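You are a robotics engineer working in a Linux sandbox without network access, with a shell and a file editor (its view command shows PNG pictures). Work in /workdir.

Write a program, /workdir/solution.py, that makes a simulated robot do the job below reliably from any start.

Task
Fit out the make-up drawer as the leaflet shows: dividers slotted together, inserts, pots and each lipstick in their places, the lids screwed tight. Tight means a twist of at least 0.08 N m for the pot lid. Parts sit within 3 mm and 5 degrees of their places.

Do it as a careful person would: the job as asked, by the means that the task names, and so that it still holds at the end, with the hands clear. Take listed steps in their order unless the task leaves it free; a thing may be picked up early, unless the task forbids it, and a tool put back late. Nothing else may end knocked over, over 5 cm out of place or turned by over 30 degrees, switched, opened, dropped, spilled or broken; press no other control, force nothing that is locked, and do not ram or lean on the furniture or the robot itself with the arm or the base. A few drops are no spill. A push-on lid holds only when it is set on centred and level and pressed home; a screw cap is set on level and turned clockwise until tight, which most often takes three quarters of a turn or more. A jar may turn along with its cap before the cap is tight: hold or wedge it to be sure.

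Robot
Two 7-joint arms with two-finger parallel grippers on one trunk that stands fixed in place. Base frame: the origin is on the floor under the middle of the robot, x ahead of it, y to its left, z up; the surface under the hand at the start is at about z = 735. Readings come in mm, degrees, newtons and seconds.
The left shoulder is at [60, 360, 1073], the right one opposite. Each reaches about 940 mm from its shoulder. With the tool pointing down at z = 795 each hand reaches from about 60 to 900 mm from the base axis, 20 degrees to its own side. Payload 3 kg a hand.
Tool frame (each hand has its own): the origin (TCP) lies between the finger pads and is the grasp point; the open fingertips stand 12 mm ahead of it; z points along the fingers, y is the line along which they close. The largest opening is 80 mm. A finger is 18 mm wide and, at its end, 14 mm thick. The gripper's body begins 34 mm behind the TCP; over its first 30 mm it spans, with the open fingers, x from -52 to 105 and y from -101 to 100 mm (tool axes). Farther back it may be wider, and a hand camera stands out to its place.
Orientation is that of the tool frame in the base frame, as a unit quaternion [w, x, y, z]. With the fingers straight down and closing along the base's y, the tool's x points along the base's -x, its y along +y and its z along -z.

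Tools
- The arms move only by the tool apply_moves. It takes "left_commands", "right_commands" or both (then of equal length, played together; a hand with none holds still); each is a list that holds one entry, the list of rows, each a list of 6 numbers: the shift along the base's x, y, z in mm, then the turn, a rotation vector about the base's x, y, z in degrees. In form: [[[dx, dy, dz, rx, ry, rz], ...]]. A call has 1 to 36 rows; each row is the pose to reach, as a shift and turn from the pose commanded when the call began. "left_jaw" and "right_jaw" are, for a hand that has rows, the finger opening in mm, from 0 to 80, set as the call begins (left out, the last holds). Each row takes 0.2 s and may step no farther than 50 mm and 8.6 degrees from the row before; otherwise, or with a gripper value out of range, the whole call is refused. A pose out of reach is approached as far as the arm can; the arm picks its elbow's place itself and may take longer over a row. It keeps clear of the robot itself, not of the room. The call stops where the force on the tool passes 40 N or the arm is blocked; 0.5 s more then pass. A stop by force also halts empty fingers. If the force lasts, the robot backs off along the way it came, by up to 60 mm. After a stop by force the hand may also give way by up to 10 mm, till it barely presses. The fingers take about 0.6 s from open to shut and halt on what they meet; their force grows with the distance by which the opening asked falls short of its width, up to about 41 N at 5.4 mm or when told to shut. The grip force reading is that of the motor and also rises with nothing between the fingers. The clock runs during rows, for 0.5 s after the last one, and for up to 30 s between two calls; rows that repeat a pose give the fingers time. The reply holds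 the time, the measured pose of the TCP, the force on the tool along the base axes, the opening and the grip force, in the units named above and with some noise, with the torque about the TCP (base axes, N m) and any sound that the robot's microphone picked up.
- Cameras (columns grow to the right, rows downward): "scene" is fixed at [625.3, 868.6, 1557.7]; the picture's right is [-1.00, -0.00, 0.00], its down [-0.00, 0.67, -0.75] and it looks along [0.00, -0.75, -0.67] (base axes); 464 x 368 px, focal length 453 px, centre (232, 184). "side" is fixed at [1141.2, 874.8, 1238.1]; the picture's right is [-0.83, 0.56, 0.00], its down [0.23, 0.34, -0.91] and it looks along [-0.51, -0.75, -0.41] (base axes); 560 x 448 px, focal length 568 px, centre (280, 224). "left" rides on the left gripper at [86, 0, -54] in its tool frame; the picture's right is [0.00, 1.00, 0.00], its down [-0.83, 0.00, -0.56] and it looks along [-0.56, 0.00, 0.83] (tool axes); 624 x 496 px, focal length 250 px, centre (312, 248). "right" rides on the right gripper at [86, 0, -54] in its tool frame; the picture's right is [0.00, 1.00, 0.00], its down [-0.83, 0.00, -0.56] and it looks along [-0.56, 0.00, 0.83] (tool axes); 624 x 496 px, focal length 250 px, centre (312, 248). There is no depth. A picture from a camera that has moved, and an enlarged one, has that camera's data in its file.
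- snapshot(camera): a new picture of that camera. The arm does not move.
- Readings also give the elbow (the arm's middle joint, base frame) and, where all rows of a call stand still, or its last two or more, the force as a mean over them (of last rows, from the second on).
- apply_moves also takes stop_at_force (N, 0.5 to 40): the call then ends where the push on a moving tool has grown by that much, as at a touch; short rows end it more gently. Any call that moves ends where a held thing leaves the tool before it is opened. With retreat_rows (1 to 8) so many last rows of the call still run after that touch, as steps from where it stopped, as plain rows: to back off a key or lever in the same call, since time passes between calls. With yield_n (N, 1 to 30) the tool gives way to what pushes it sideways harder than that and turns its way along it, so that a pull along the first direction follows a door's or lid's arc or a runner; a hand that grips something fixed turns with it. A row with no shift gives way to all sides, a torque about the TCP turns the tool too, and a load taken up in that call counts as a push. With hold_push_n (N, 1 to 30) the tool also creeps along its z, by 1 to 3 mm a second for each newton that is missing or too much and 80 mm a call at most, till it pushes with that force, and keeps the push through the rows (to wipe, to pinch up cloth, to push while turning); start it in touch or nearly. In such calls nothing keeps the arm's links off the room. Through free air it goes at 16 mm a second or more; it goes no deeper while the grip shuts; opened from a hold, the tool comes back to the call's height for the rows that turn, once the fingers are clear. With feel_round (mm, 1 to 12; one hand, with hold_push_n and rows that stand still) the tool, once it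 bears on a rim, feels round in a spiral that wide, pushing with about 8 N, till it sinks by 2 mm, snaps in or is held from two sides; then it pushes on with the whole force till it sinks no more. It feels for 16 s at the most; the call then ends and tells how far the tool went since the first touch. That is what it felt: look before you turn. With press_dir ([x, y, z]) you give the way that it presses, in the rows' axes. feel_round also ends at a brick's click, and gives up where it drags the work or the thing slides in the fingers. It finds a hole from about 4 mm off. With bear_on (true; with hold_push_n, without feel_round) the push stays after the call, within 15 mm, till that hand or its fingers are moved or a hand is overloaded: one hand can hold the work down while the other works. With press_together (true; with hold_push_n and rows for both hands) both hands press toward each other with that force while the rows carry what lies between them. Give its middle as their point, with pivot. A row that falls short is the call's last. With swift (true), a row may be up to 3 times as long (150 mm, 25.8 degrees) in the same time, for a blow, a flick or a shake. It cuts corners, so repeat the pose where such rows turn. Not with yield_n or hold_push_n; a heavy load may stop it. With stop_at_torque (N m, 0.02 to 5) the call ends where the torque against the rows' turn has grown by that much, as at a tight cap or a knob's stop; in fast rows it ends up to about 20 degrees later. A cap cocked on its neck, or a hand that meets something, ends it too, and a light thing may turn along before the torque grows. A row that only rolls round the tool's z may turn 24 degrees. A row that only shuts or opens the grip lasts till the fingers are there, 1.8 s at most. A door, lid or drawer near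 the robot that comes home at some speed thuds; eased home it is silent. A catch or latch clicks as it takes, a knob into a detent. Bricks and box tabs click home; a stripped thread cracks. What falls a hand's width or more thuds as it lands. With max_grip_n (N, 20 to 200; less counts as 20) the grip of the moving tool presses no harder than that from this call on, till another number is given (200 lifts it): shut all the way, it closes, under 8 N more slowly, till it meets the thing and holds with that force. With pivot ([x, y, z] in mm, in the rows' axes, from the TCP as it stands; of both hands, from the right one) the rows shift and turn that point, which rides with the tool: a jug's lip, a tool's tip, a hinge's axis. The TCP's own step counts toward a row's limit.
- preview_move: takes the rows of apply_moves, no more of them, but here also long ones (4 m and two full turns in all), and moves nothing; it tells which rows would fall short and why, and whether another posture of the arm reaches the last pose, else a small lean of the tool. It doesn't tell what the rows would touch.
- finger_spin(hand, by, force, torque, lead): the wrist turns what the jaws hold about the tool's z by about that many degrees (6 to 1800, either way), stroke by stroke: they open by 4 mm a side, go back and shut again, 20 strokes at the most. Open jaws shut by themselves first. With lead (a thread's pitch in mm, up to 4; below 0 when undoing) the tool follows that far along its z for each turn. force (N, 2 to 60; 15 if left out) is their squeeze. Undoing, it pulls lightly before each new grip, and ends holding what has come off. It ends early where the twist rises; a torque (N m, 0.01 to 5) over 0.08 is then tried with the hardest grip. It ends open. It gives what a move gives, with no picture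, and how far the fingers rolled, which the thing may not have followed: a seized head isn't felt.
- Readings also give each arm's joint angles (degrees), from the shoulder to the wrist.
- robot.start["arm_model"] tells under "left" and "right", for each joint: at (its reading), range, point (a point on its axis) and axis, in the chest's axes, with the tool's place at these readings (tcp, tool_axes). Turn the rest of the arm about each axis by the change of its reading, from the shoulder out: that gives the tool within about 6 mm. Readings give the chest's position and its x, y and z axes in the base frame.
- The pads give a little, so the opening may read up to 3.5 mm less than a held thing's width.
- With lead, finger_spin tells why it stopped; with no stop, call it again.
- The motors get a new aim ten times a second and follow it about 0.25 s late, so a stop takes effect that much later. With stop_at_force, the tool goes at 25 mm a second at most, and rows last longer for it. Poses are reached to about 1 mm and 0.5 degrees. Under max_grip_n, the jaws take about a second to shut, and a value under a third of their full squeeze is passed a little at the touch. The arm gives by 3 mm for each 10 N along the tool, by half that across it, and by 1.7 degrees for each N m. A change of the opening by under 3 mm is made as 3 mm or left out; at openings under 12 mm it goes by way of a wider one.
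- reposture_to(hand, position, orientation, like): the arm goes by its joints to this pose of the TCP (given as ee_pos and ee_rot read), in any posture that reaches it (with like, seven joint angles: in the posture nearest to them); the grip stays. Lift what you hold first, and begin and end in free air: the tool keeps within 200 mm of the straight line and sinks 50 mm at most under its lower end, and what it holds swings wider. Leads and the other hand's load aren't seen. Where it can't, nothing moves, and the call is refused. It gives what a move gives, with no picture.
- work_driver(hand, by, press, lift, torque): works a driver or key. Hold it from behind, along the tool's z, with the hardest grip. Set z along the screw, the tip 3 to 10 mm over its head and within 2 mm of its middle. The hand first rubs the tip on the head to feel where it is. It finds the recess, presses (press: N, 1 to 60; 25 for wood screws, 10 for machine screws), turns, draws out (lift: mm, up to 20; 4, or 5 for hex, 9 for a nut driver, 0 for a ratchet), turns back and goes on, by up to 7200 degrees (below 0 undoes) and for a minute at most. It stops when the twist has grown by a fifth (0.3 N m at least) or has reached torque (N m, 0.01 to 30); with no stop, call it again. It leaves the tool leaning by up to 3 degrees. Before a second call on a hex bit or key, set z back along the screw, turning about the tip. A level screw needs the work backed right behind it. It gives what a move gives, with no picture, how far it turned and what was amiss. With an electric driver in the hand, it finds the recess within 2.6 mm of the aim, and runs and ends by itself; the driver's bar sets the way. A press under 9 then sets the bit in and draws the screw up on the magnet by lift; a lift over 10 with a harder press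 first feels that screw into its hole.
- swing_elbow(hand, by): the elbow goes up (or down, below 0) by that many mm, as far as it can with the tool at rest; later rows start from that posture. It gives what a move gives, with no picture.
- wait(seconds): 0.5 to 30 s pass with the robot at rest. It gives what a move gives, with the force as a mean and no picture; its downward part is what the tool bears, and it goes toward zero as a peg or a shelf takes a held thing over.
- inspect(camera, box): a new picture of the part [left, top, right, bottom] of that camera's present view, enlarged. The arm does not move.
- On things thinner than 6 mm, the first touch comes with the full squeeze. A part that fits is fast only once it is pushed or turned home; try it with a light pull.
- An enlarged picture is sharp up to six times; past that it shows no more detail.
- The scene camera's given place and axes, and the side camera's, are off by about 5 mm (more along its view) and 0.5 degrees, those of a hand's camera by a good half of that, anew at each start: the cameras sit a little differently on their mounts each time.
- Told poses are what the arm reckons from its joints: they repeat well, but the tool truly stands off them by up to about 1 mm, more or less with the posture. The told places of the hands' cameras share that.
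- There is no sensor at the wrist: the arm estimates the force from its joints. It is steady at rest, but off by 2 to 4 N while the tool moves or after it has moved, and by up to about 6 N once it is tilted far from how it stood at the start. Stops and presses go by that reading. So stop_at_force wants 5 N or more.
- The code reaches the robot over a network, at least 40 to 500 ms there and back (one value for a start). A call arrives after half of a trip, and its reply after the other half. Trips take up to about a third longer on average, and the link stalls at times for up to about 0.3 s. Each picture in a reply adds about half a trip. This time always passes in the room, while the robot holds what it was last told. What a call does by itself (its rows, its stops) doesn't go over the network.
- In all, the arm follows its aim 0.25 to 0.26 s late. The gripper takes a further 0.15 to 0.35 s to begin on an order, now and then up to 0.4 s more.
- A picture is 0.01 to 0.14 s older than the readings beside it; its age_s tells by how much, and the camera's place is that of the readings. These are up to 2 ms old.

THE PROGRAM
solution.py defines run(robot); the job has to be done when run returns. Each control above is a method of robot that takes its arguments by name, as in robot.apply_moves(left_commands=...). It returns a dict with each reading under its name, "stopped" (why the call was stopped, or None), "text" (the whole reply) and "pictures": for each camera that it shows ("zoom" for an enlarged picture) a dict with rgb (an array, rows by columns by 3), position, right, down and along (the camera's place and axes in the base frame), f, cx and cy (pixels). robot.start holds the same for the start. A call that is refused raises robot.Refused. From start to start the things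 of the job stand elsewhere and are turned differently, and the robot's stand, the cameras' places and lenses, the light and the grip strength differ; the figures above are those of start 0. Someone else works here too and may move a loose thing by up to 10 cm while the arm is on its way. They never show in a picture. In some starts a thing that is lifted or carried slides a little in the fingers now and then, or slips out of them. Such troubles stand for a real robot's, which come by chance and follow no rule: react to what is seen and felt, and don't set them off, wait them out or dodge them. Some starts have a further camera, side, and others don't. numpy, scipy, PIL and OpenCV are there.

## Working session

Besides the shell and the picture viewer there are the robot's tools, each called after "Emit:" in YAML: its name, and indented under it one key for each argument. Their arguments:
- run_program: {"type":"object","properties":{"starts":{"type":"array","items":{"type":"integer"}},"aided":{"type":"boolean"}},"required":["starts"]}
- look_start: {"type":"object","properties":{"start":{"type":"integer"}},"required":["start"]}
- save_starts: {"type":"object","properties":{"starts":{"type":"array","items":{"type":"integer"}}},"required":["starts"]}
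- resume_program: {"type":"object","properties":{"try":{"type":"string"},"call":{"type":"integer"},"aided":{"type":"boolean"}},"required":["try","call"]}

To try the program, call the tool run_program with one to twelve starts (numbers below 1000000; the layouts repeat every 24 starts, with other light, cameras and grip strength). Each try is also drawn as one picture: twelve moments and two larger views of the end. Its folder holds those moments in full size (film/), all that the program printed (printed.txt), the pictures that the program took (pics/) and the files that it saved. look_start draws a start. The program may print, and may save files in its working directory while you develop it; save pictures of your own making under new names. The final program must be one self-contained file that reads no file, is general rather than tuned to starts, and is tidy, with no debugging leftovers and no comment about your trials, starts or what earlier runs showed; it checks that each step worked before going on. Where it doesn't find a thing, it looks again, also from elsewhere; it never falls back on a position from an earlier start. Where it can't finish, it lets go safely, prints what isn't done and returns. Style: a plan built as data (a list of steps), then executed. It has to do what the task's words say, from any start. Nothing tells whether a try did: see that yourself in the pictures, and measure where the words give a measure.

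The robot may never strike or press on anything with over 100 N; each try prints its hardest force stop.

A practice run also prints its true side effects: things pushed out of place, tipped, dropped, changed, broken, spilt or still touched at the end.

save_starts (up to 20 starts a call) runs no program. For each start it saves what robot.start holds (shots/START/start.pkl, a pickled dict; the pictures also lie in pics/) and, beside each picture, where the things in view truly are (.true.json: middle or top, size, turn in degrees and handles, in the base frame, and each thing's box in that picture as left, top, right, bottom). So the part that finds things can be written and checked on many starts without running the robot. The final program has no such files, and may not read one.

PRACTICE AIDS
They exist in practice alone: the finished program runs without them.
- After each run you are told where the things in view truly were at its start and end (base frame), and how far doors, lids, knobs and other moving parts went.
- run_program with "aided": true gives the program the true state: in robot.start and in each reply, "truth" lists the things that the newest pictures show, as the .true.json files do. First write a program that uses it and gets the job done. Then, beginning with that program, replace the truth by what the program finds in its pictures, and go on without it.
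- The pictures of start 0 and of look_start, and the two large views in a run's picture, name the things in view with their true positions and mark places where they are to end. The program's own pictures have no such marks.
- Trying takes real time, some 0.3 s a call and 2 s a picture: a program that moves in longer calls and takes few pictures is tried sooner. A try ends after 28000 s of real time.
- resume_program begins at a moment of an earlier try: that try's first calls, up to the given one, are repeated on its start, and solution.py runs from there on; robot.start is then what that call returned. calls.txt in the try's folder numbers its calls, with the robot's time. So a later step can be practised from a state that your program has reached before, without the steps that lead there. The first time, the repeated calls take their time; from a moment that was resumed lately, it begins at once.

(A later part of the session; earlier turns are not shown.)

View /workdir/tmp/a.png

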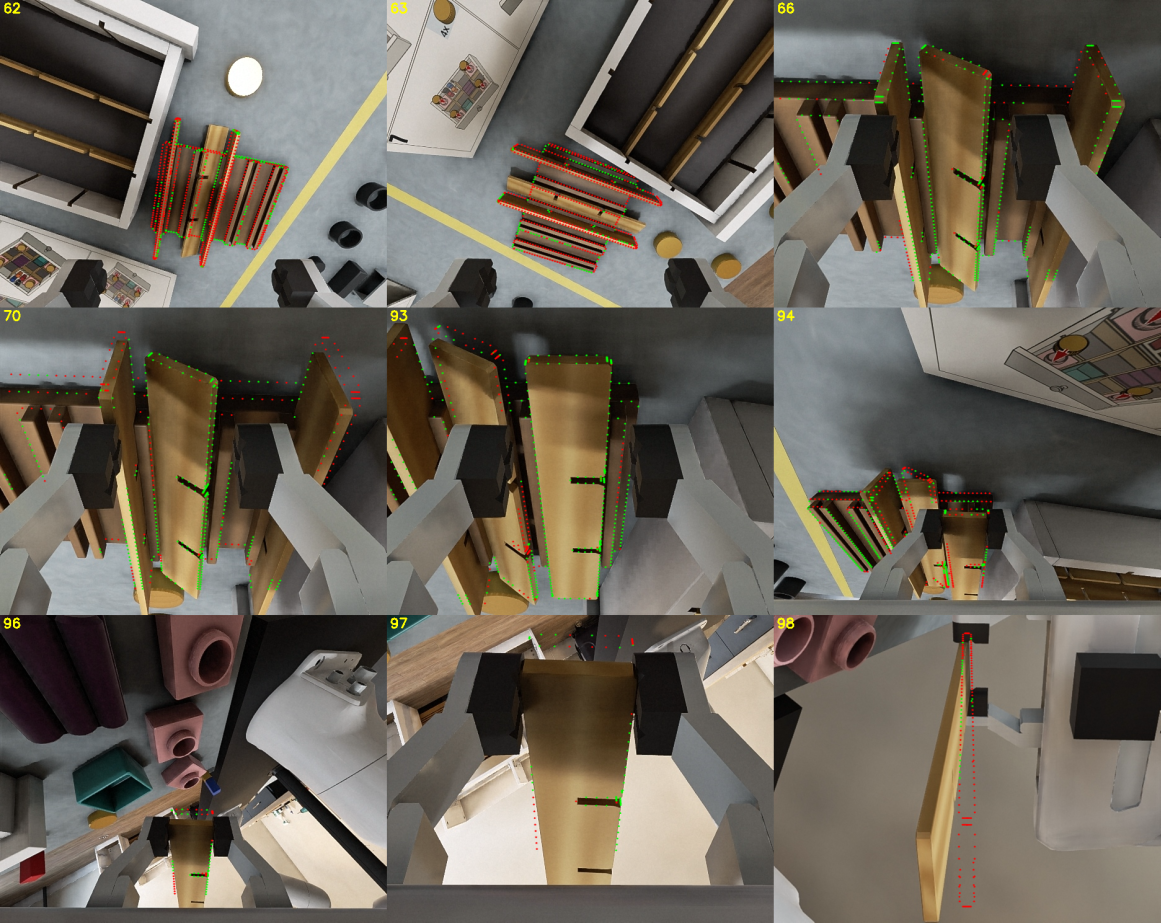

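```bash
cd /workdir; ls; ls src; wc -l src/*; cat mk.py; cat rep.sh
```

```text
dev.py
dims.py
exp.py
explib.py
fitlib.py
m1.py
m2.py
mk.py
mkpic.py
mkres.py
mont.py
ortho.py
pics
rep.sh
runs
shots
show.py
solution.py
src
start0
sub.py
t1.py
t10.py
t11.py
t12.py
t13.py
t14.py
t15.py
t16.py
t2.py
t20.py
t21.py
t22.py
t23.py
t24.py
t24b.py
t25.py
t26.py
t27.py
t28.py
t29.py
t3.py
t30.py
t31.py
t32.py
t33.py
t34.py
t35.py
t36.py
t37.py
t38.py
t39.py
t4.py
t40.py
t41.py
t42.py
t43.py
t44.py
t45.py
t46.py
t47.py
t48.py
t49.py
t5.py
t50.py
t51.py
t52.py
t53.py
t6.py
t7.py
t8.py
t9.py
tmp
truth.py
x_a.py
x_b.py
x_c.py
x_cam.py
x_d.py
x_dev.py
x_div.py
x_drop.py
x_e.py
x_f.py
x_g.py
x_h.py
x_hold.py
x_i.py
x_q.py
x_run.py
x_slip.py
x_survey.py
x_t.py
x_trace.py
0_head.py
a_geom.py
b_shapes.py
c_vision.py
d_detect.py
d_locate.py
e_arm.py
f_scene.py
g_handle.py
g_pass.py
h_job.py
i_plan.py
    38 src/0_head.py
   220 src/a_geom.py
   183 src/b_shapes.py
   206 src/c_vision.py
   102 src/d_detect.py
   147 src/d_locate.py
   176 src/e_arm.py
   339 src/f_scene.py
   374 src/g_handle.py
   114 src/g_pass.py
   349 src/h_job.py
    54 src/i_plan.py
  2302 total
#!/usr/bin/env python3
"""build solution.py: src (+ optional dev tail)"""
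import sys,glob
src=''.join(open(f).read() for f in sorted(glob.glob('/workdir/src/*.py')))
for t in sys.argv[1:]: src+='\n\n'+open(t).read()
open('/workdir/solution.py','w').write(src); compile(src,'solution.py','exec'); print(len(src.splitlines()),'lines')
#!/bin/bash
# rep.sh RUNPREFIX: short report of each log
for d in runs/$1_start*; do echo "== $d $(grep -c RETRY $d/log.txt) retries, $(grep -c SLID $d/log.txt) slid"; grep -E "TROUBLE|UNWIND|LET GO|\] sought|chain|stopped|TEXT|Trace|Error|relay|nudge" $d/log.txt | sed 's/; the commanded pose.*//; s/(the readings.*//; s/ in rack.*//' | cut -c1-${2:-150} | head -${3:-30}; done
```

```bash
cd /workdir; cat src/a_*.py src/b_*.py src/c_*.py
```

```text
# ---------------------------------------------------------------- geometry

def frame(x=0.0, y=0.0, z=0.0, yaw=0.0):
    """An upright pose as a 4 x 4 matrix."""
    c, s = np.cos(np.radians(yaw)), np.sin(np.radians(yaw))
    return np.array([[c, -s, 0, x], [s, c, 0, y], [0, 0, 1, z], [0, 0, 0, 1.0]])


def twist(v):
    """The pose for a shift v[:3] and a rotation vector v[3:]."""
    pose = np.eye(4)
    pose[:3, :3] = Rotation.from_rotvec(v[3:], degrees=True).as_matrix()
    pose[:3, 3] = v[:3]
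    return pose


def untwist(pose):
    return np.r_[pose[:3, 3], Rotation.from_matrix(pose[:3, :3]).as_rotvec(degrees=True)]


def apply(pose, points):
    return np.asarray(points, float) @ pose[:3, :3].T + pose[:3, 3]


def raised(pose, dz):
    return frame(z=dz) @ pose


def at_height(pose, z):
    return raised(pose, z - pose[2, 3])


def wrap(angle, period=360.0):
    return (angle + period / 2) % period - period / 2


def bearing(v):
    return np.degrees(np.arctan2(v[1], v[0]))


def yaw_of(pose):
    return bearing(pose[:, 0])


def tilt_of(pose):
    return np.degrees(np.arccos(np.clip(pose[2, 2], -1, 1)))


def levelled(pose, z):
    return frame(pose[0, 3], pose[1, 3], z, yaw_of(pose))


def apart(a, b):
    """Distance over the ground between two poses."""
    return norm(a[:2, 3] - b[:2, 3])


def nearest_twin(pose, like, period):
    """Of the turns of a pose that look alike, the one nearest to another pose."""
    turn = yaw_of(inv(pose) @ like)
    return pose @ frame(yaw=turn - wrap(turn, period) if period else turn)


def tool_pose(x, y, z, heading, pitch=0.0):
    """Fingers down, the camera looking along the heading; pitch swings the fingertips that way."""
    return frame(x, y, z, heading) @ twist([0, 0, 0, 0, 180 - pitch, 0])


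def heading_of(tool):
    return bearing(tool[:, 1]) - 90


def pitch_of(tool):
    return np.degrees(np.arctan2(-tool[2, 0], -tool[2, 2]))


# The turns that bring each side of a box to the top.
FACES = [twist([0, 0, 0, *turn]) for turn in ((0, 0, 0), (180, 0, 0), (90, 0, 0), (-90, 0, 0), (0, 90, 0), (0, -90, 0))]


def rectangle(x0, x1, y0, y1):
    return np.array([[x0, y0], [x1, y0], [x1, y1], [x0, y1]], float)


def square(half, x=0.0, y=0.0):
    return rectangle(x - half, x + half, y - half, y + half)


def disc(radius, sides=16):
    a = np.arange(sides) * 2 * np.pi / sides
    return radius * np.c_[np.cos(a), np.sin(a)]


def outline_normals(polygon):
    d = np.roll(polygon, -1, 0) - polygon
    return np.c_[d[:, 1], -d[:, 0]] / (norm(d, axis=1, keepdims=True) + 1e-9)


def gap(a, b):
    """Clearance between two convex polygons, below zero where they overlap."""
    axes = np.vstack([outline_normals(a), outline_normals(b)])
    pa, pb = a @ axes.T, b @ axes.T
    return np.maximum(pa.min(0) - pb.max(0), pb.min(0) - pa.max(0)).max()


def hull(points):
    return cv2.convexHull(np.asarray(points, np.float32)[:, :2].copy())[:, 0].astype(float)


class Solid:
    """A convex prism: a counter-clockwise outline between two heights."""

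    def __init__(self, outline, z0, z1):
        n = outline_normals(outline)
        self.planes = np.vstack([np.c_[n, np.zeros(len(n)), (n * outline).sum(1)], [0, 0, 1, z1], [0, 0, -1, -z0]])
        self.corners = np.vstack([np.c_[outline, np.full(len(outline), z)] for z in (z0, z1)])

    def moved(self, pose):
        other = copy.copy(self)
        normals = self.planes[:, :3] @ pose[:3, :3].T
        other.planes, other.corners = np.c_[normals, self.planes[:, 3] + normals @ pose[:3, 3]], apply(pose, self.corners)
        return other

    def depth(self, points):
        """How far inside each point lies, below zero outside."""
        return (self.planes[:, 3] - points @ self.planes[:, :3].T).min(-1)

    def front(self, points, eye, grow=0.0):
        """The share of the way from each point to the eye at which it last leaves the solid, zero if it misses it."""
        room = self.planes[:, 3] + grow - points @ self.planes[:, :3].T
        rate = (eye - points) @ self.planes[:, :3].T
        t = room / np.where(abs(rate) < 1e-9, 1e-9, rate)
        enter = np.where(rate <= -1e-9, t, 0).max(1)
        leave = np.where(rate > -1e-9, t, 1).min(1)
        return leave * (enter < leave)


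def ring(outline, z):
    corners = np.c_[outline, np.full(len(outline), z)]
    return list(zip(corners, np.roll(corners, -1, 0)))


def posts(outline, z0, z1):
    return [((x, y, z0), (x, y, z1)) for x, y in outline]


def rounded(outline, z0, z1, radius):
    """The solid and the edges of a prism whose edges are rounded off. Each edge comes with its bulge."""
    normals = np.c_[outline_normals(outline), np.zeros(len(outline))]
    mitres = (normals + np.roll(normals, 1, 0)) / (1 + (normals * np.roll(normals, 1, 0)).sum(1, keepdims=True))
    core, edges = outline - radius * mitres[:, :2], []
    for z, out, up in ((z0 + radius, 0.71, -0.71), (z1 - radius, 0.42, 0.91)):
        for (a, b), bulge in zip(ring(core, z), (normals * out + [0, 0, up]) * radius):
            edges.append((a + bulge, b + bulge, bulge))
    if len(outline) == 4:
        edges += [(a + bulge, b + bulge, bulge)
                  for (a, b), bulge in zip(posts(core, z0 + radius, z1 - radius), mitres * radius * 0.707)]
    return Solid(outline - 0.3 * radius * mitres[:, :2], z0, z1 - 0.3 * radius), edges


class Shape:
    """A body: its solids, and points along the edges that a camera can see on it. plain leaves out the finest edges."""

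    def __init__(self, solids, edges=(), step=2.0):
        self.solids = solids
        self.corners = np.vstack([s.corners for s in solids])
        self.size, self.middle = np.ptp(self.corners, axis=0), (self.corners.min(0) + self.corners.max(0)) / 2
        samples = []
        for edge in edges:
            a, b, bulge = np.array((*edge, (0, 0, 0))[:3], float)
            length = norm(b - a)
            count, trim = max(1, int(length / step)), min(1.0 / length, 0.2)
            shares = trim + (1 - 2 * trim) * (np.arange(count) + 0.5) / count
            samples += [(a + share * (b - a), (b - a) / length, bulge) for share in shares]
        self.points, self.tangents, self.bulges = np.reshape(samples, (-1, 3, 3)).transpose(1, 0, 2)
        self.plain = self

    @cached_property
    def skin(self):
        """Points spread over the body's surface, and the area that each stands for as seen along each axis."""
        counts = np.maximum(2, np.rint(self.size / ((self.size.prod() / self.size).sum() / 130) ** 0.5)).astype(int)
        points, areas = [], []
        for axis in np.eye(3):
            ticks = [((np.arange(count) + 0.5) / count - 0.5) * size for size, count in zip(self.size, counts)]
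            for foot in itertools.product(*[[0] if along else tick for tick, along in zip(ticks, axis)]):
                line = self.middle + foot + np.linspace(-0.5, 0.5, 60)[:, None] * axis * self.size
                inside = line[self.depth(np.eye(4), line) > -0.01]
                points += [*inside[:1], *inside[-1:]]
                areas += [axis * (self.size / counts).prod() / (self.size / counts)] * (len(points) - len(areas))
        return np.array(points), np.array(areas)

    def plus(self, other, pose):
        """This shape with another one set into it."""
        both = Shape(self.solids + [s.moved(pose) for s in other.solids])
        both.points = np.vstack([self.points, apply(pose, other.points)])
        both.tangents = np.vstack([self.tangents, other.tangents @ pose[:3, :3].T])
        both.bulges = np.vstack([self.bulges, other.bulges @ pose[:3, :3].T])
        return both

    def seen_from(self, pose, eye):
        """Where the edge points appear: a rounded edge that forms the outline is seen where the view grazes it."""
        side = np.cross(self.tangents, self.points - apply(inv(pose), eye))
        side /= norm(side, axis=1, keepdims=True)
        lean, radius = (side * self.bulges).sum(1, keepdims=True), norm(self.bulges, axis=1, keepdims=True)
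        grazed = (abs(lean) > 0.707 * radius) | (radius > 3)
        return apply(pose, self.points + grazed * (np.sign(lean) * radius * side - self.bulges))

    def hides(self, pose, points, eye, grow):
        back = inv(pose)
        points, eye = apply(back, points), apply(back, eye)
        return np.any([s.front(points, eye, grow) > 0 for s in self.solids], axis=0)

    def depth(self, pose, points):
        points = apply(inv(pose), points)
        return np.max([s.depth(points) for s in self.solids], axis=0)

    def footprint(self, pose):
        return hull(apply(pose, self.corners))


# ---------------------------------------------------------------- the things (origins under their middles)

def drawer_shape():
    inner, outer, panel = rectangle(-126, 126, -94, 94), rectangle(-138, 138, -106, 106), rectangle(-148, 148, -120, -106)
    edges = ring(inner, FLOOR) + ring(inner, RIM) + ring(outer, RIM)[1:] + ring(panel, PANEL)
    grooves = [frame(x, 94 * s, 0, 90 * s) for x in (-64, 0, 64) for s in (-1, 1)]
    grooves += [frame(126 * s, y, 0, 90 - 90 * s) for y in (-32, 32) for s in (-1, 1)]
    for groove in grooves:
        sides = posts([(0, -2.35), (0, 2.35)], FLOOR, RIM) + ring(rectangle(0, 4.2, -2.35, 2.35), RIM)[:3]
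        edges += [apply(groove, side) for side in sides]
    walls = [rectangle(-138, -126, -106, 106), rectangle(126, 138, -106, 106),
             rectangle(-126, 126, 94, 106), rectangle(-126, 126, -106, -94)]
    solids = [Solid(w, 0, RIM - 0.01) for w in walls] + [Solid(panel, 0, PANEL), Solid(inner, 0, FLOOR),
                                                         Solid(rectangle(-12, 12, -148, -120), 22, 46)]
    return Shape(solids, edges, 4.0)


def divider_shape(half, notches, pose):
    """A plate with notches half way down from its upper edge, turned to a pose."""
    ends = [-half] + [x + s * 2.25 for x in notches for s in (-1, 1)] + [half]
    lines = [((1.2 - half, 0), (half - 1.2, 0))] + [((x, 1.2), (x, 14)) for x in (-half, half)]
    lines += [((x - 2.25, 13.5), (x + 2.25, 13.5)) for x in notches]
    corners, solids = [(-half, 1.2), (half, 1.2), (1.2 - half, 0), (half - 1.2, 0)], [Solid(rectangle(-half, half, -2, 2), 0, 13.5)]
    for x0, x1 in zip(ends[::2], ends[1::2]):
        lines += [((x0 + 1.2, 28), (x1 - 1.2, 28)), ((x0, 14), (x0, 26)), ((x1, 14), (x1, 26))]
        corners += [(x0 + 1.2, 28), (x1 - 1.2, 28), (x0, 26.6), (x1, 26.6)]
        solids.append(Solid(rectangle(x0, x1, -2, 2), 13, DIVIDER_HEIGHT))
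    edges = [((x0, y, z0), (x1, y, z1)) for (x0, z0), (x1, z1) in lines for y in (-2, 2)]
    tips = [((x, y, z), (x, y + 0.3, z)) for x, z in corners for y in np.arange(-1.2, 1.1, 0.3)]
    shape, plain = (Shape([s.moved(pose) for s in solids], apply(pose, lines), 4.0) for lines in (edges + tips, edges))
    shape.plain = plain
    return shape


def rack_shape():
    base = rectangle(-65, 65, -84.5, 84.5)
    ribs = [rectangle(-65, 65, y - 8.4, y + 8.4) for y in RACK_SLOTS]
    edges = ring(base, 0) + ring(base, RACK_FLOOR) + [e for rib in ribs for e in ring(rib, RACK_RIBS)]
    return Shape([Solid(base, 0, RACK_FLOOR)] + [Solid(rib, 0, RACK_RIBS) for rib in ribs], edges, 4.0)


def stand_shape():
    low, high = rectangle(-28.3, 28.3, -28.3, 0), rectangle(-28.3, 28.3, 0, 28.3)
    edges = ring(square(28.3), 0.3) + ring(high, 39.7) + [e for k, e in enumerate(ring(low, 32.8)) if k != 2]
    edges += posts(low[:2], 0, 33) + posts(high[2:], 0, 40)
    for x, y in itertools.product((-13.5, 13.5), repeat=2):
        edges += ring(square(9.15, x, y), 40 if y > 0 else 33)
    return Shape([Solid(low, 0, 32.8), Solid(high, 0, 39.7)], edges)


def caddy_shape():
    edges = ring(square(28.3), 0.3) + ring(square(28.3), 37.4) + ring(square(25.5), 37.4) + posts(square(27.8), 0, 38)
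    return Shape([Solid(square(27.8), 0, 37.4)], edges)


def pad_shape():
    body, edges = rounded(square(28.5), 0, 32.2, 1.5)
    solids, angles = [body], np.linspace(0.3, np.pi - 0.3, 7)
    for y, side in itertools.product((-18.4, 0, 18.4), (-1, 1)):
        for x, radius in ((27.5, 7.2), (25.5, 9.2)):
            arc = [(side * x, y + radius * np.cos(a), 32 + radius * np.sin(a)) for a in angles]
            edges += zip(arc, arc[1:])
        edges.append(((-25.5, y + 9.2 * side, 32), (25.5, y + 9.2 * side, 32), (0, 9.2 * side, 0)))
    solids += [Solid(disc(9.2, 12), -25.5, 25.5).moved(twist([0, y, 32, 0, 90, 0])) for y in (-18.4, 0, 18.4)]
    return Shape(solids, edges)


def pot_shape():
    edges = ring(square(27.1), 0.3) + ring(square(26.9), 25.3) + posts(square(26.9), 0, 25)
    edges += ring(disc(13.4, 36), POT_HEIGHT) + ring(disc(16.1, 36), 26)
    return Shape([Solid(square(26.9), 0, 25.3), Solid(disc(16), 0, POT_HEIGHT)], edges)


def lipstick_shape():
    (base, base_edges), (cap, cap_edges) = rounded(square(8.5), 0, 18, 1.3), rounded(square(8.45), 18, 50, 1.3)
    return Shape([base, cap], base_edges[:4] + base_edges[8:] + cap_edges, 1.5)


def lid_shape():
    edges = ring(disc(19.85, 48), 0.2) + ring(disc(17.5, 48), 0.2) + ring(disc(19.1, 48), 14.6)
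    return Shape([Solid(disc(19.8), 0, 13.6), Solid(disc(19), 0, 14.6)], edges)


def leaflet_shape():
    """A board that leans back by 30 degrees, its origin under the middle of its lower edge."""
    face = np.array([(-211, 0, 2), (211, 0, 2), (211, 152, 265), (-211, 152, 265)], float)
    board = Solid(rectangle(-211, 211, 0, 155), 0, 265)
    board.planes = np.vstack([board.planes, [0, -0.866, 0.5, 1]])
    return Shape([board], list(zip(face, np.roll(face, -1, 0))), 8.0)


@lru_cache
def hand_shape(opening, whole=False):
    """The gripper in its tool frame, as it blocks its camera's view, or whole, with the camera and the wrist."""
    solids = [Solid(rectangle(-22, 22, -101, 101), -110, -34)]
    for s in (-1, 1):
        for y0, y1, z0, z1 in ((0, 14.5, -10, 12), (5, 21, -20, -10), (11, 27, -34, -20)):
            solids.append(Solid(rectangle(-10, 10, *sorted((s * (opening / 2 + y0), s * (opening / 2 + y1)))), z0, z1))
    if whole:
        solids += [Solid(rectangle(-54, 108, -27, 27), -130, -44), Solid(disc(85, 12), -290, -130)]
    return Shape(solids)


@lru_cache
def hand_points(opening):
    """Points on the skin of the gripper, its camera and the wrist, in the tool frame."""
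    half = opening / 2
    finger = [(x, s * (half + y), z) for s in (-1, 1) for x in (-9, -3, 3, 9)
              for y, z in ((0, -4), (0, 4), (0, 12), (7, 12), (14, 12), (14.5, 4), (14.5, -8), (21, -18), (27, -26))]
    body = itertools.product((-19, -6, 6, 19), np.linspace(-101, 101, 21), (-34, -100))
    profile = [*np.linspace((76, -59), (94, -48), 4), *np.linspace((98, -53), (110, -69), 4), *lattice((-28, -40, -52), [-44.5])]
    camera = [(x, y, z) for y in (-22, -11, 0, 11, 22) for x, z in profile]
    wrist = [(x, y, z) for x, y in disc(85, 12) for z in (-130, -180, -230)]
    return np.array(finger + list(body) + camera + wrist, float)


def lattice(x, y):
    return np.array(list(itertools.product(x, y)), float)
< truncated lines 339-341 >
...ide, outside, heights):
    """Marks of a body that has one colour within a radius and not beyond another."""
    core = np.vstack([disc(inside * k / 3, 4 * k) for k in (1, 2, 3)])
    return [(colour, z, core, 1 / len(heights)) for z in heights] + [(colour, heights[0], disc(outside), -1)]


def leaflet_marks():
    """Pale paper around three rows of three drawings."""
    marks = [('pale', z, lattice(range(-195, 200, 15), [0.577 * z]), 0.25) for z in (12, 86)]
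    for z in (47, 123, 199):
        paper, drawings = lattice((-200, -190, -76, -60, 60, 76, 190, 200), [0.577 * z]), lattice((-136, 0, 136), (-8, 8))
        marks += [('pale', z, paper, 0.2), ('pale', z, drawings + [0, 0.577 * z], -0.36)]
    return marks


def rack_marks():
    comb = [(x, y) for y in RACK_SLOTS for x in range(-120, 121, 12) if abs(x) < 90 or y > 0]
    around = [(x, y) for x in (-112, 112) for y in RACK_SLOTS[:3]] + list(lattice(range(-60, 61, 30), (-105, 105)))
    return [('wood', z, np.array(comb, float), 1 / 2) for z in (34, 22)] + [('wood', 34, np.array(around, float), -0.7)]


def stand_marks():
    bars = [(a, b) for a in (-25.5, 0, 25.5) for b in range(-24, 25, 6)]
    return [('pale', 36, np.array(bars + [(b, a) for a, b in bars]), 1.3), ('pale', 36, square(13.5), -0.4),
            ('pale', 36, disc(46), -1)]


def lipstick_marks(colour):
    return blob(colour, 5, 16, (46, 35, 24)) + [('gold', 6, disc(7, 8), 0.4)]


# period: the turn after which a thing looks the same, 0 if it is round.
# marks: (colour, height, points, weight) that tell it from its surroundings when it stands on the table.
# hold: the width and height of the part to grip from above, how deep to grip it, at which headings, how far off its middle.
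# box: the size of the block at its foot that can be gripped from any other side.
# coats: the colours that it shows however it lies, on what share of its skin, between which heights.
Kind = namedtuple('Kind', 'name shape period marks hold box coats', defaults=(None,) * 4)
Hold = namedtuple('Hold', 'width top depths headings offsets', defaults=((0,),))
Coat = namedtuple('Coat', 'colour share low high', defaults=(0.8, 0, 99))
ENDS, SQUARE, DIAGONAL, ANY = (0, 180), range(0, 360, 90), range(45, 360, 90), range(0, 360, 45)
BEECH = (Coat('lit wood', 0.55), Coat('wood', 0.45))
DRAWER = Kind('drawer', drawer_shape(), 360)
LEAFLET = Kind('leaflet', leaflet_shape(), 360, leaflet_marks())
RACK = Kind('rack', rack_shape(), 360, rack_marks())
LONG = Kind('long divider', divider_shape(129.5, (-64, 0, 64), np.eye(4)), 180, None,
            Hold(4, 28, (17, 10), ENDS, (45,)), (259, 4, 28), BEECH)
SHORT = Kind('short divider', divider_shape(97.5, (-32, 32), twist([0, 0, DIVIDER_HEIGHT, 180, 0, 0])), 180, None,
             Hold(4, 28, (17, 10), ENDS, (12,)), (195, 4, 28), BEECH)
CADDY = Kind('pin caddy', caddy_shape(), 90, blob('teal', 26, 44, (36, 22)),
             Hold(57, 38, (18, 8), SQUARE), (57, 57, 38), (Coat('teal'),))
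PAD = Kind('ring pad', pad_shape(), 180, blob('purple', 25, 44, (32, 20)),
           Hold(57, 36, (20, 7), SQUARE), (57, 57, 32), (Coat('purple'),))
STAND = Kind('lipstick stand', stand_shape(), 360, stand_marks(),
             Hold(57, 36, (18, 7), SQUARE), (57, 57, 33), (Coat('pale', 0.45),))
POT = Kind('pot', pot_shape(), 90, blob('pink', 24, 43, (25, 14)),
           Hold(32, 36, (8.5,), DIAGONAL), (55, 55, 26), (Coat('pink'),))
LID = Kind('lid', lid_shape(), 0, blob('gold', 17, 27, (14,)),
           Hold(40, 15, (12.5, 9), ANY, (5, -5)), (40, 40, 15), (Coat('gold', 0.7),))
RED, ORANGE, BLACK, BLUE = (Kind(f'{colour} lipstick', lipstick_shape(), 90, lipstick_marks(colour), Hold(16, 50, (19, 13), SQUARE),
                                 (17, 17, 50), (Coat(colour, 0.7, 18), Coat('gold', 0.35, 0, 18)))
                            for colour in ('red', 'orange', 'black', 'blue'))
DIVIDERS = (LONG, SHORT)
STOCK = ((POT, 4), (CADDY, 1), (PAD, 1), (STAND, 1), (RED, 1), (ORANGE, 1), (BLUE, 1), (BLACK, 1), (LID, 4))
# ---------------------------------------------------------------- pictures and edge fitting

class View:
    """A picture with its camera. blockers: (shape, pose) pairs that stood in the way when it was taken."""

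    def __init__(self, picture, mount=None, white=255.0):
        self.rgb, self.white = picture['rgb'], white
        u, _, vt = np.linalg.svd(np.array([picture['right'], picture['down'], picture['along']], float).T)
        self.told = np.eye(4)
        self.told[:3, :3], self.told[:3, 3] = u @ vt, picture['position']
        self.pose = self.told if mount is None else self.told @ mount
        self.focal = picture['f']
        self.centre = np.array([picture['cx'], picture['cy']]) - 0.5
        self.blockers = []

    @cached_property
    def tone(self):
        """The picture with its dark parts lifted, so that edges in shade count too."""
        return 16 * np.sqrt(self.rgb.astype(np.float32) + 8)

    @cached_property
    def grain(self):
        """The edge strength that noise alone gives."""
        smooth = self.tone[:-8:2] + self.tone[1:-7:2] + self.tone[3:-5:2] + self.tone[5:-3:2] + self.tone[6:-2:2]
        return np.median(norm(smooth[::4, 2:] - smooth[::4, :-2], axis=2)) / 10

    @lru_cache(48)
    def likeness(self, colour):
        """How much each pixel looks like a colour, from 0 to 1."""
        (hue, width), saturations, values = COLOURS[colour]
        h, s, v = cv2.split(cv2.cvtColor((self.rgb / self.white).astype(np.float32), cv2.COLOR_RGB2HSV))
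        like = np.maximum(np.clip(2.5 - 2 * abs(wrap(h - hue)) / width, 0, 1), np.clip(2 - s / 0.035, 0, 1))
        for channel, (low, high) in ((s, saturations), (v, values)):
            like *= np.clip(np.minimum(channel - low, high - channel) / 0.1 + 0.5, 0, 1)
        return like

    @property
    def eye(self):
        return self.pose[:3, 3]

    def local(self, points):
        return (points - self.eye) @ self.pose[:3, :3]

    def project(self, points, nearest=1e-3):
        q = self.local(points)
        return self.centre + self.focal * q[..., :2] / np.maximum(q[..., 2:], nearest)

    def meets(self, uv, z):
        """Where the rays through some pixels meet a level plane."""
        rays = np.c_[(uv - self.centre) / self.focal, np.ones(len(uv))] @ self.pose[:3, :3].T
        return self.eye + rays * (z - self.eye[2]) / np.minimum(rays[:, 2:], -1e-3)

    def shows(self, points, others=(), border=4):
        """Which points lie in the picture with nothing known in front of them."""
        uv = self.project(points)
        seen = ((uv > border) & (uv < np.array(self.rgb.shape[1::-1]) - 1 - border)).all(-1) & (self.local(points)[:, 2] > 14)
        for shape, pose in self.blockers + list(others):
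            box = self.project(apply(pose, shape.corners))
            near = seen & ((uv > box.min(0) - 8) & (uv < box.max(0) + 8)).all(-1)
            if near.any():
                seen[near] = ~shape.hides(pose, points[near], self.eye, 0.8)
        return seen


def pixels(image, uv):
    uv = uv.astype(np.float32)
    return cv2.remap(image, uv[..., 0], uv[..., 1], cv2.INTER_LINEAR, borderMode=cv2.BORDER_REPLICATE)


class Probe:
    """The edge strength of one view along lines that cross a shape's visible edges."""

    def __init__(self, view, shape, pose, reach, others):
        points, tangents = shape.seen_from(pose, view.eye), shape.tangents @ pose[:3, :3].T
        self.view = view
        self.used = view.shows(points, others) & ~shape.hides(pose, points, view.eye, -0.3)
        points, tangents = points[self.used], tangents[self.used]
        self.count = len(points)
        if not self.count:
            return
        self.uv = view.project(points)
        along = view.project(points + 0.2 * tangents) - self.uv
        along /= norm(along, axis=1, keepdims=True) + 1e-9
        self.normal = along[:, ::-1] * [-1, 1]
        self.scale = view.focal / view.local(points)[:, 2]
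        self.step = np.maximum(1.0, self.scale * reach / 40)
        self.half = int(np.ceil(max(2, (reach * self.scale / self.step).max())))
        across = np.arange(-self.half - 2, self.half + 3)[None, :, None] * (self.normal * self.step[:, None])[:, None]
        line = np.mean([pixels(view.tone, (self.uv + k * along)[:, None] + across) for k in (-3, -1.5, 0, 1.5, 3)], 0)
        self.strength = norm(line[:, 2:] - line[:, :-2], axis=2) / 2

    def slopes(self, points, pivot):
        """Pixels across each edge per mm and degree that the body moves in the pivot frame."""
        q = self.view.local(points)
        pull = np.c_[self.normal, -(self.normal * q[:, :2]).sum(1) / q[:, 2]] * (self.view.focal / q[:, 2:])
        pull = pull @ self.view.pose[:3, :3].T @ pivot[:3, :3]
        return np.c_[pull, np.radians(np.cross(apply(inv(pivot), points), pull))]

    def peaks(self, reach):
        """The best edge on each line: its offset in pixels and whether it stands out."""
        g = self.strength
        offsets = np.arange(-self.half, self.half + 1) * self.step[:, None]
        limit = np.maximum(reach * self.scale, 2)[:, None]
        merit = g[:, 1:-1] * (g[:, 1:-1] >= g[:, 2:]) * (g[:, 1:-1] > g[:, :-2])
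        merit = merit * np.exp(-(offsets / limit) ** 2) * (abs(offsets) <= limit)
        rows, k = np.arange(len(g)), merit.argmax(1)
        a, b, c = g[rows, k], g[rows, k + 1], g[rows, k + 2]
        shift = np.clip(0.5 * (a - c) / np.minimum(a - 2 * b + c, -1e-6), -1, 1)
        return offsets[rows, k] + shift * self.step, (merit[rows, k] > 0) & (b > max(1.5, 2.4 * self.view.grain))


Fit = namedtuple('Fit', 'pose score count')


def vote(shape, pose, views, spans, pivot, others):
    """The pose within the spans, six half-ranges in the pivot frame, whose edges gather most contrast."""
    radius = norm(apply(inv(pivot) @ pose, shape.points), axis=1).mean()
    travel = np.asarray(spans, float) * np.r_[1, 1, 1, [np.radians(radius)] * 3]
    grain = max(0.5, travel.max() / 10)
    axes = [np.linspace(-s, s, 2 * int(np.ceil(t / grain)) + 1) for s, t in zip(spans, travel)]
    moves = np.stack(np.meshgrid(*axes, indexing='ij'), -1).reshape(-1, 6).astype(np.float32)
    total = np.zeros(len(moves))
    for view in views:
        probe = Probe(view, shape, pose, norm(travel) + 1, others)
        if probe.count:
            keep = np.arange(0, probe.count, probe.count // 400 + 1)
            slopes = (probe.slopes(apply(pose, shape.points[probe.used]), pivot) / probe.step[:, None])[keep]
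            g = probe.strength[keep]
            g = ndimage.gaussian_filter1d(g / (g + 8), 0.4 * grain * np.median(probe.scale / probe.step), axis=1)
            index = np.clip(np.rint(moves @ slopes.T.astype(np.float32)).astype(np.int32) + probe.half + 1, 0, g.shape[1] - 1)
            total += g[np.arange(len(keep)), index].sum(1) * probe.count / len(keep)
    total *= 1 - 0.004 * ((moves / np.maximum(spans, 1e-6)) ** 2).sum(1)
    return pivot @ twist(moves[total.argmax()]) @ inv(pivot) @ pose if total.any() else pose


def fit(shape, pose, views, sigma, spans=None, pivot=None, others=(), mount_sigma=None, reaches=(2.0, 1.2, 0.8, 0.8)):
    """Fit a shape's edges to pictures.

    sigma tells how free the pose is along and about the axes of the pivot frame (the pose itself unless given).
    With mount_sigma the views' common camera mount is fitted too. The score is the share of visible edge points
    that have an edge under them."""
    offset = np.eye(4) if pivot is None else inv(pose) @ pivot
    if spans is not None:
        pose = vote(shape, pose, views, spans, pose @ offset, others)
    prior = 1 / np.maximum(np.r_[sigma, np.zeros(6) if mount_sigma is None else mount_sigma], 1e-4) ** 2
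    moved, score, count = np.zeros(12), 0.0, 0
    for reach in reaches:
        slopes, misses, floors, count = [], [], [], 0
        for view in views:
            probe = Probe(view, shape, pose, reach, others)
            if probe.count:
                points = apply(pose, shape.points[probe.used])
                miss, found = probe.peaks(reach)
                both = np.c_[probe.slopes(points, pose @ offset), -probe.slopes(points, view.pose)]
                slopes.append((both / probe.scale[:, None])[found])
                misses.append((miss / probe.scale)[found])
                floors.append(0.5 / probe.scale[found])
                count += probe.count
        if sum(map(len, misses)) < 8:
            return Fit(pose, 0.0, count)
        slopes, misses, floors = np.vstack(slopes), np.concatenate(misses), np.concatenate(floors)
        step = np.zeros(12)
        for _ in range(5):
            noise = np.hypot(0.25, floors)
            weight = 1 / (1 + ((misses - slopes @ step) / np.hypot(0.25 * reach, floors)) ** 2) / noise ** 2 / 4
            step = np.linalg.solve((slopes.T * weight) @ slopes + np.diag(prior), slopes.T @ (weight * misses) - prior * moved)
        moved += step
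        pose = pose @ offset @ twist(step[:6]) @ inv(offset)
        if mount_sigma is not None:
            for view in views:
                view.pose = view.pose @ twist(step[6:])
        score = (abs(misses - slopes @ step) < np.hypot(0.45, floors)).sum() / count
    return Fit(pose, score, count)


def contrast(shape, pose, views, others):
    """How strong the edges are that lie right under a shape's own, from 0 to 1. Faint reflections count for little."""
    strengths = [[0.0]]
    for probe in (Probe(view, shape, pose, 1.0, others) for view in views):
        if probe.count:
            offsets = np.arange(-probe.half - 1, probe.half + 2) * (probe.step / np.hypot(0.5 * probe.scale, 1))[:, None]
            strengths.append((probe.strength * np.exp(-offsets ** 2)).max(1))
    strengths = np.concatenate(strengths)
    return np.mean(strengths / (strengths + 16))


def calibrate(views, drawer):
    """Fit the drawer together with the mount of the camera that took the views. Gives the fit and the mount."""
    singles = [(v, fit(DRAWER.shape, drawer, [v], [5, 5, 5, 0, 0, 1], [20, 20, 0, 0, 0, 2], reaches=(4, 3, 2)))
               for v in views]
    points = DRAWER.shape.points[::40]
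    sightings = [(v, v.local(apply(f.pose, points))) for v, f in singles if f.score > 0.5 and f.count > 200]

    def misses(p):
        errors = [p[:6] / MOUNT_SIGMA / 3, p[6:] / 100]
        for view, seen in sightings:
            q = apply(inv(view.told @ twist(p[:6])) @ drawer @ frame(p[6], p[7], 0, p[8]), points)
            errors.append(np.cross(q, seen / norm(seen, axis=1, keepdims=True)).ravel() / len(points) ** 0.5)
        return np.concatenate(errors)

    p = least_squares(misses, np.zeros(9), loss='soft_l1', f_scale=0.3).x
    for view in views:
        view.pose = view.told @ twist(p[:6])
    found = fit(DRAWER.shape, drawer @ frame(p[6], p[7], 0, p[8]), views, [3, 3, 0, 0, 0, 1],
                mount_sigma=MOUNT_SIGMA / 2, reaches=(2.5, 1.5, 1.0, 0.8, 0.8))
    return found, inv(views[0].told) @ views[0].pose
```

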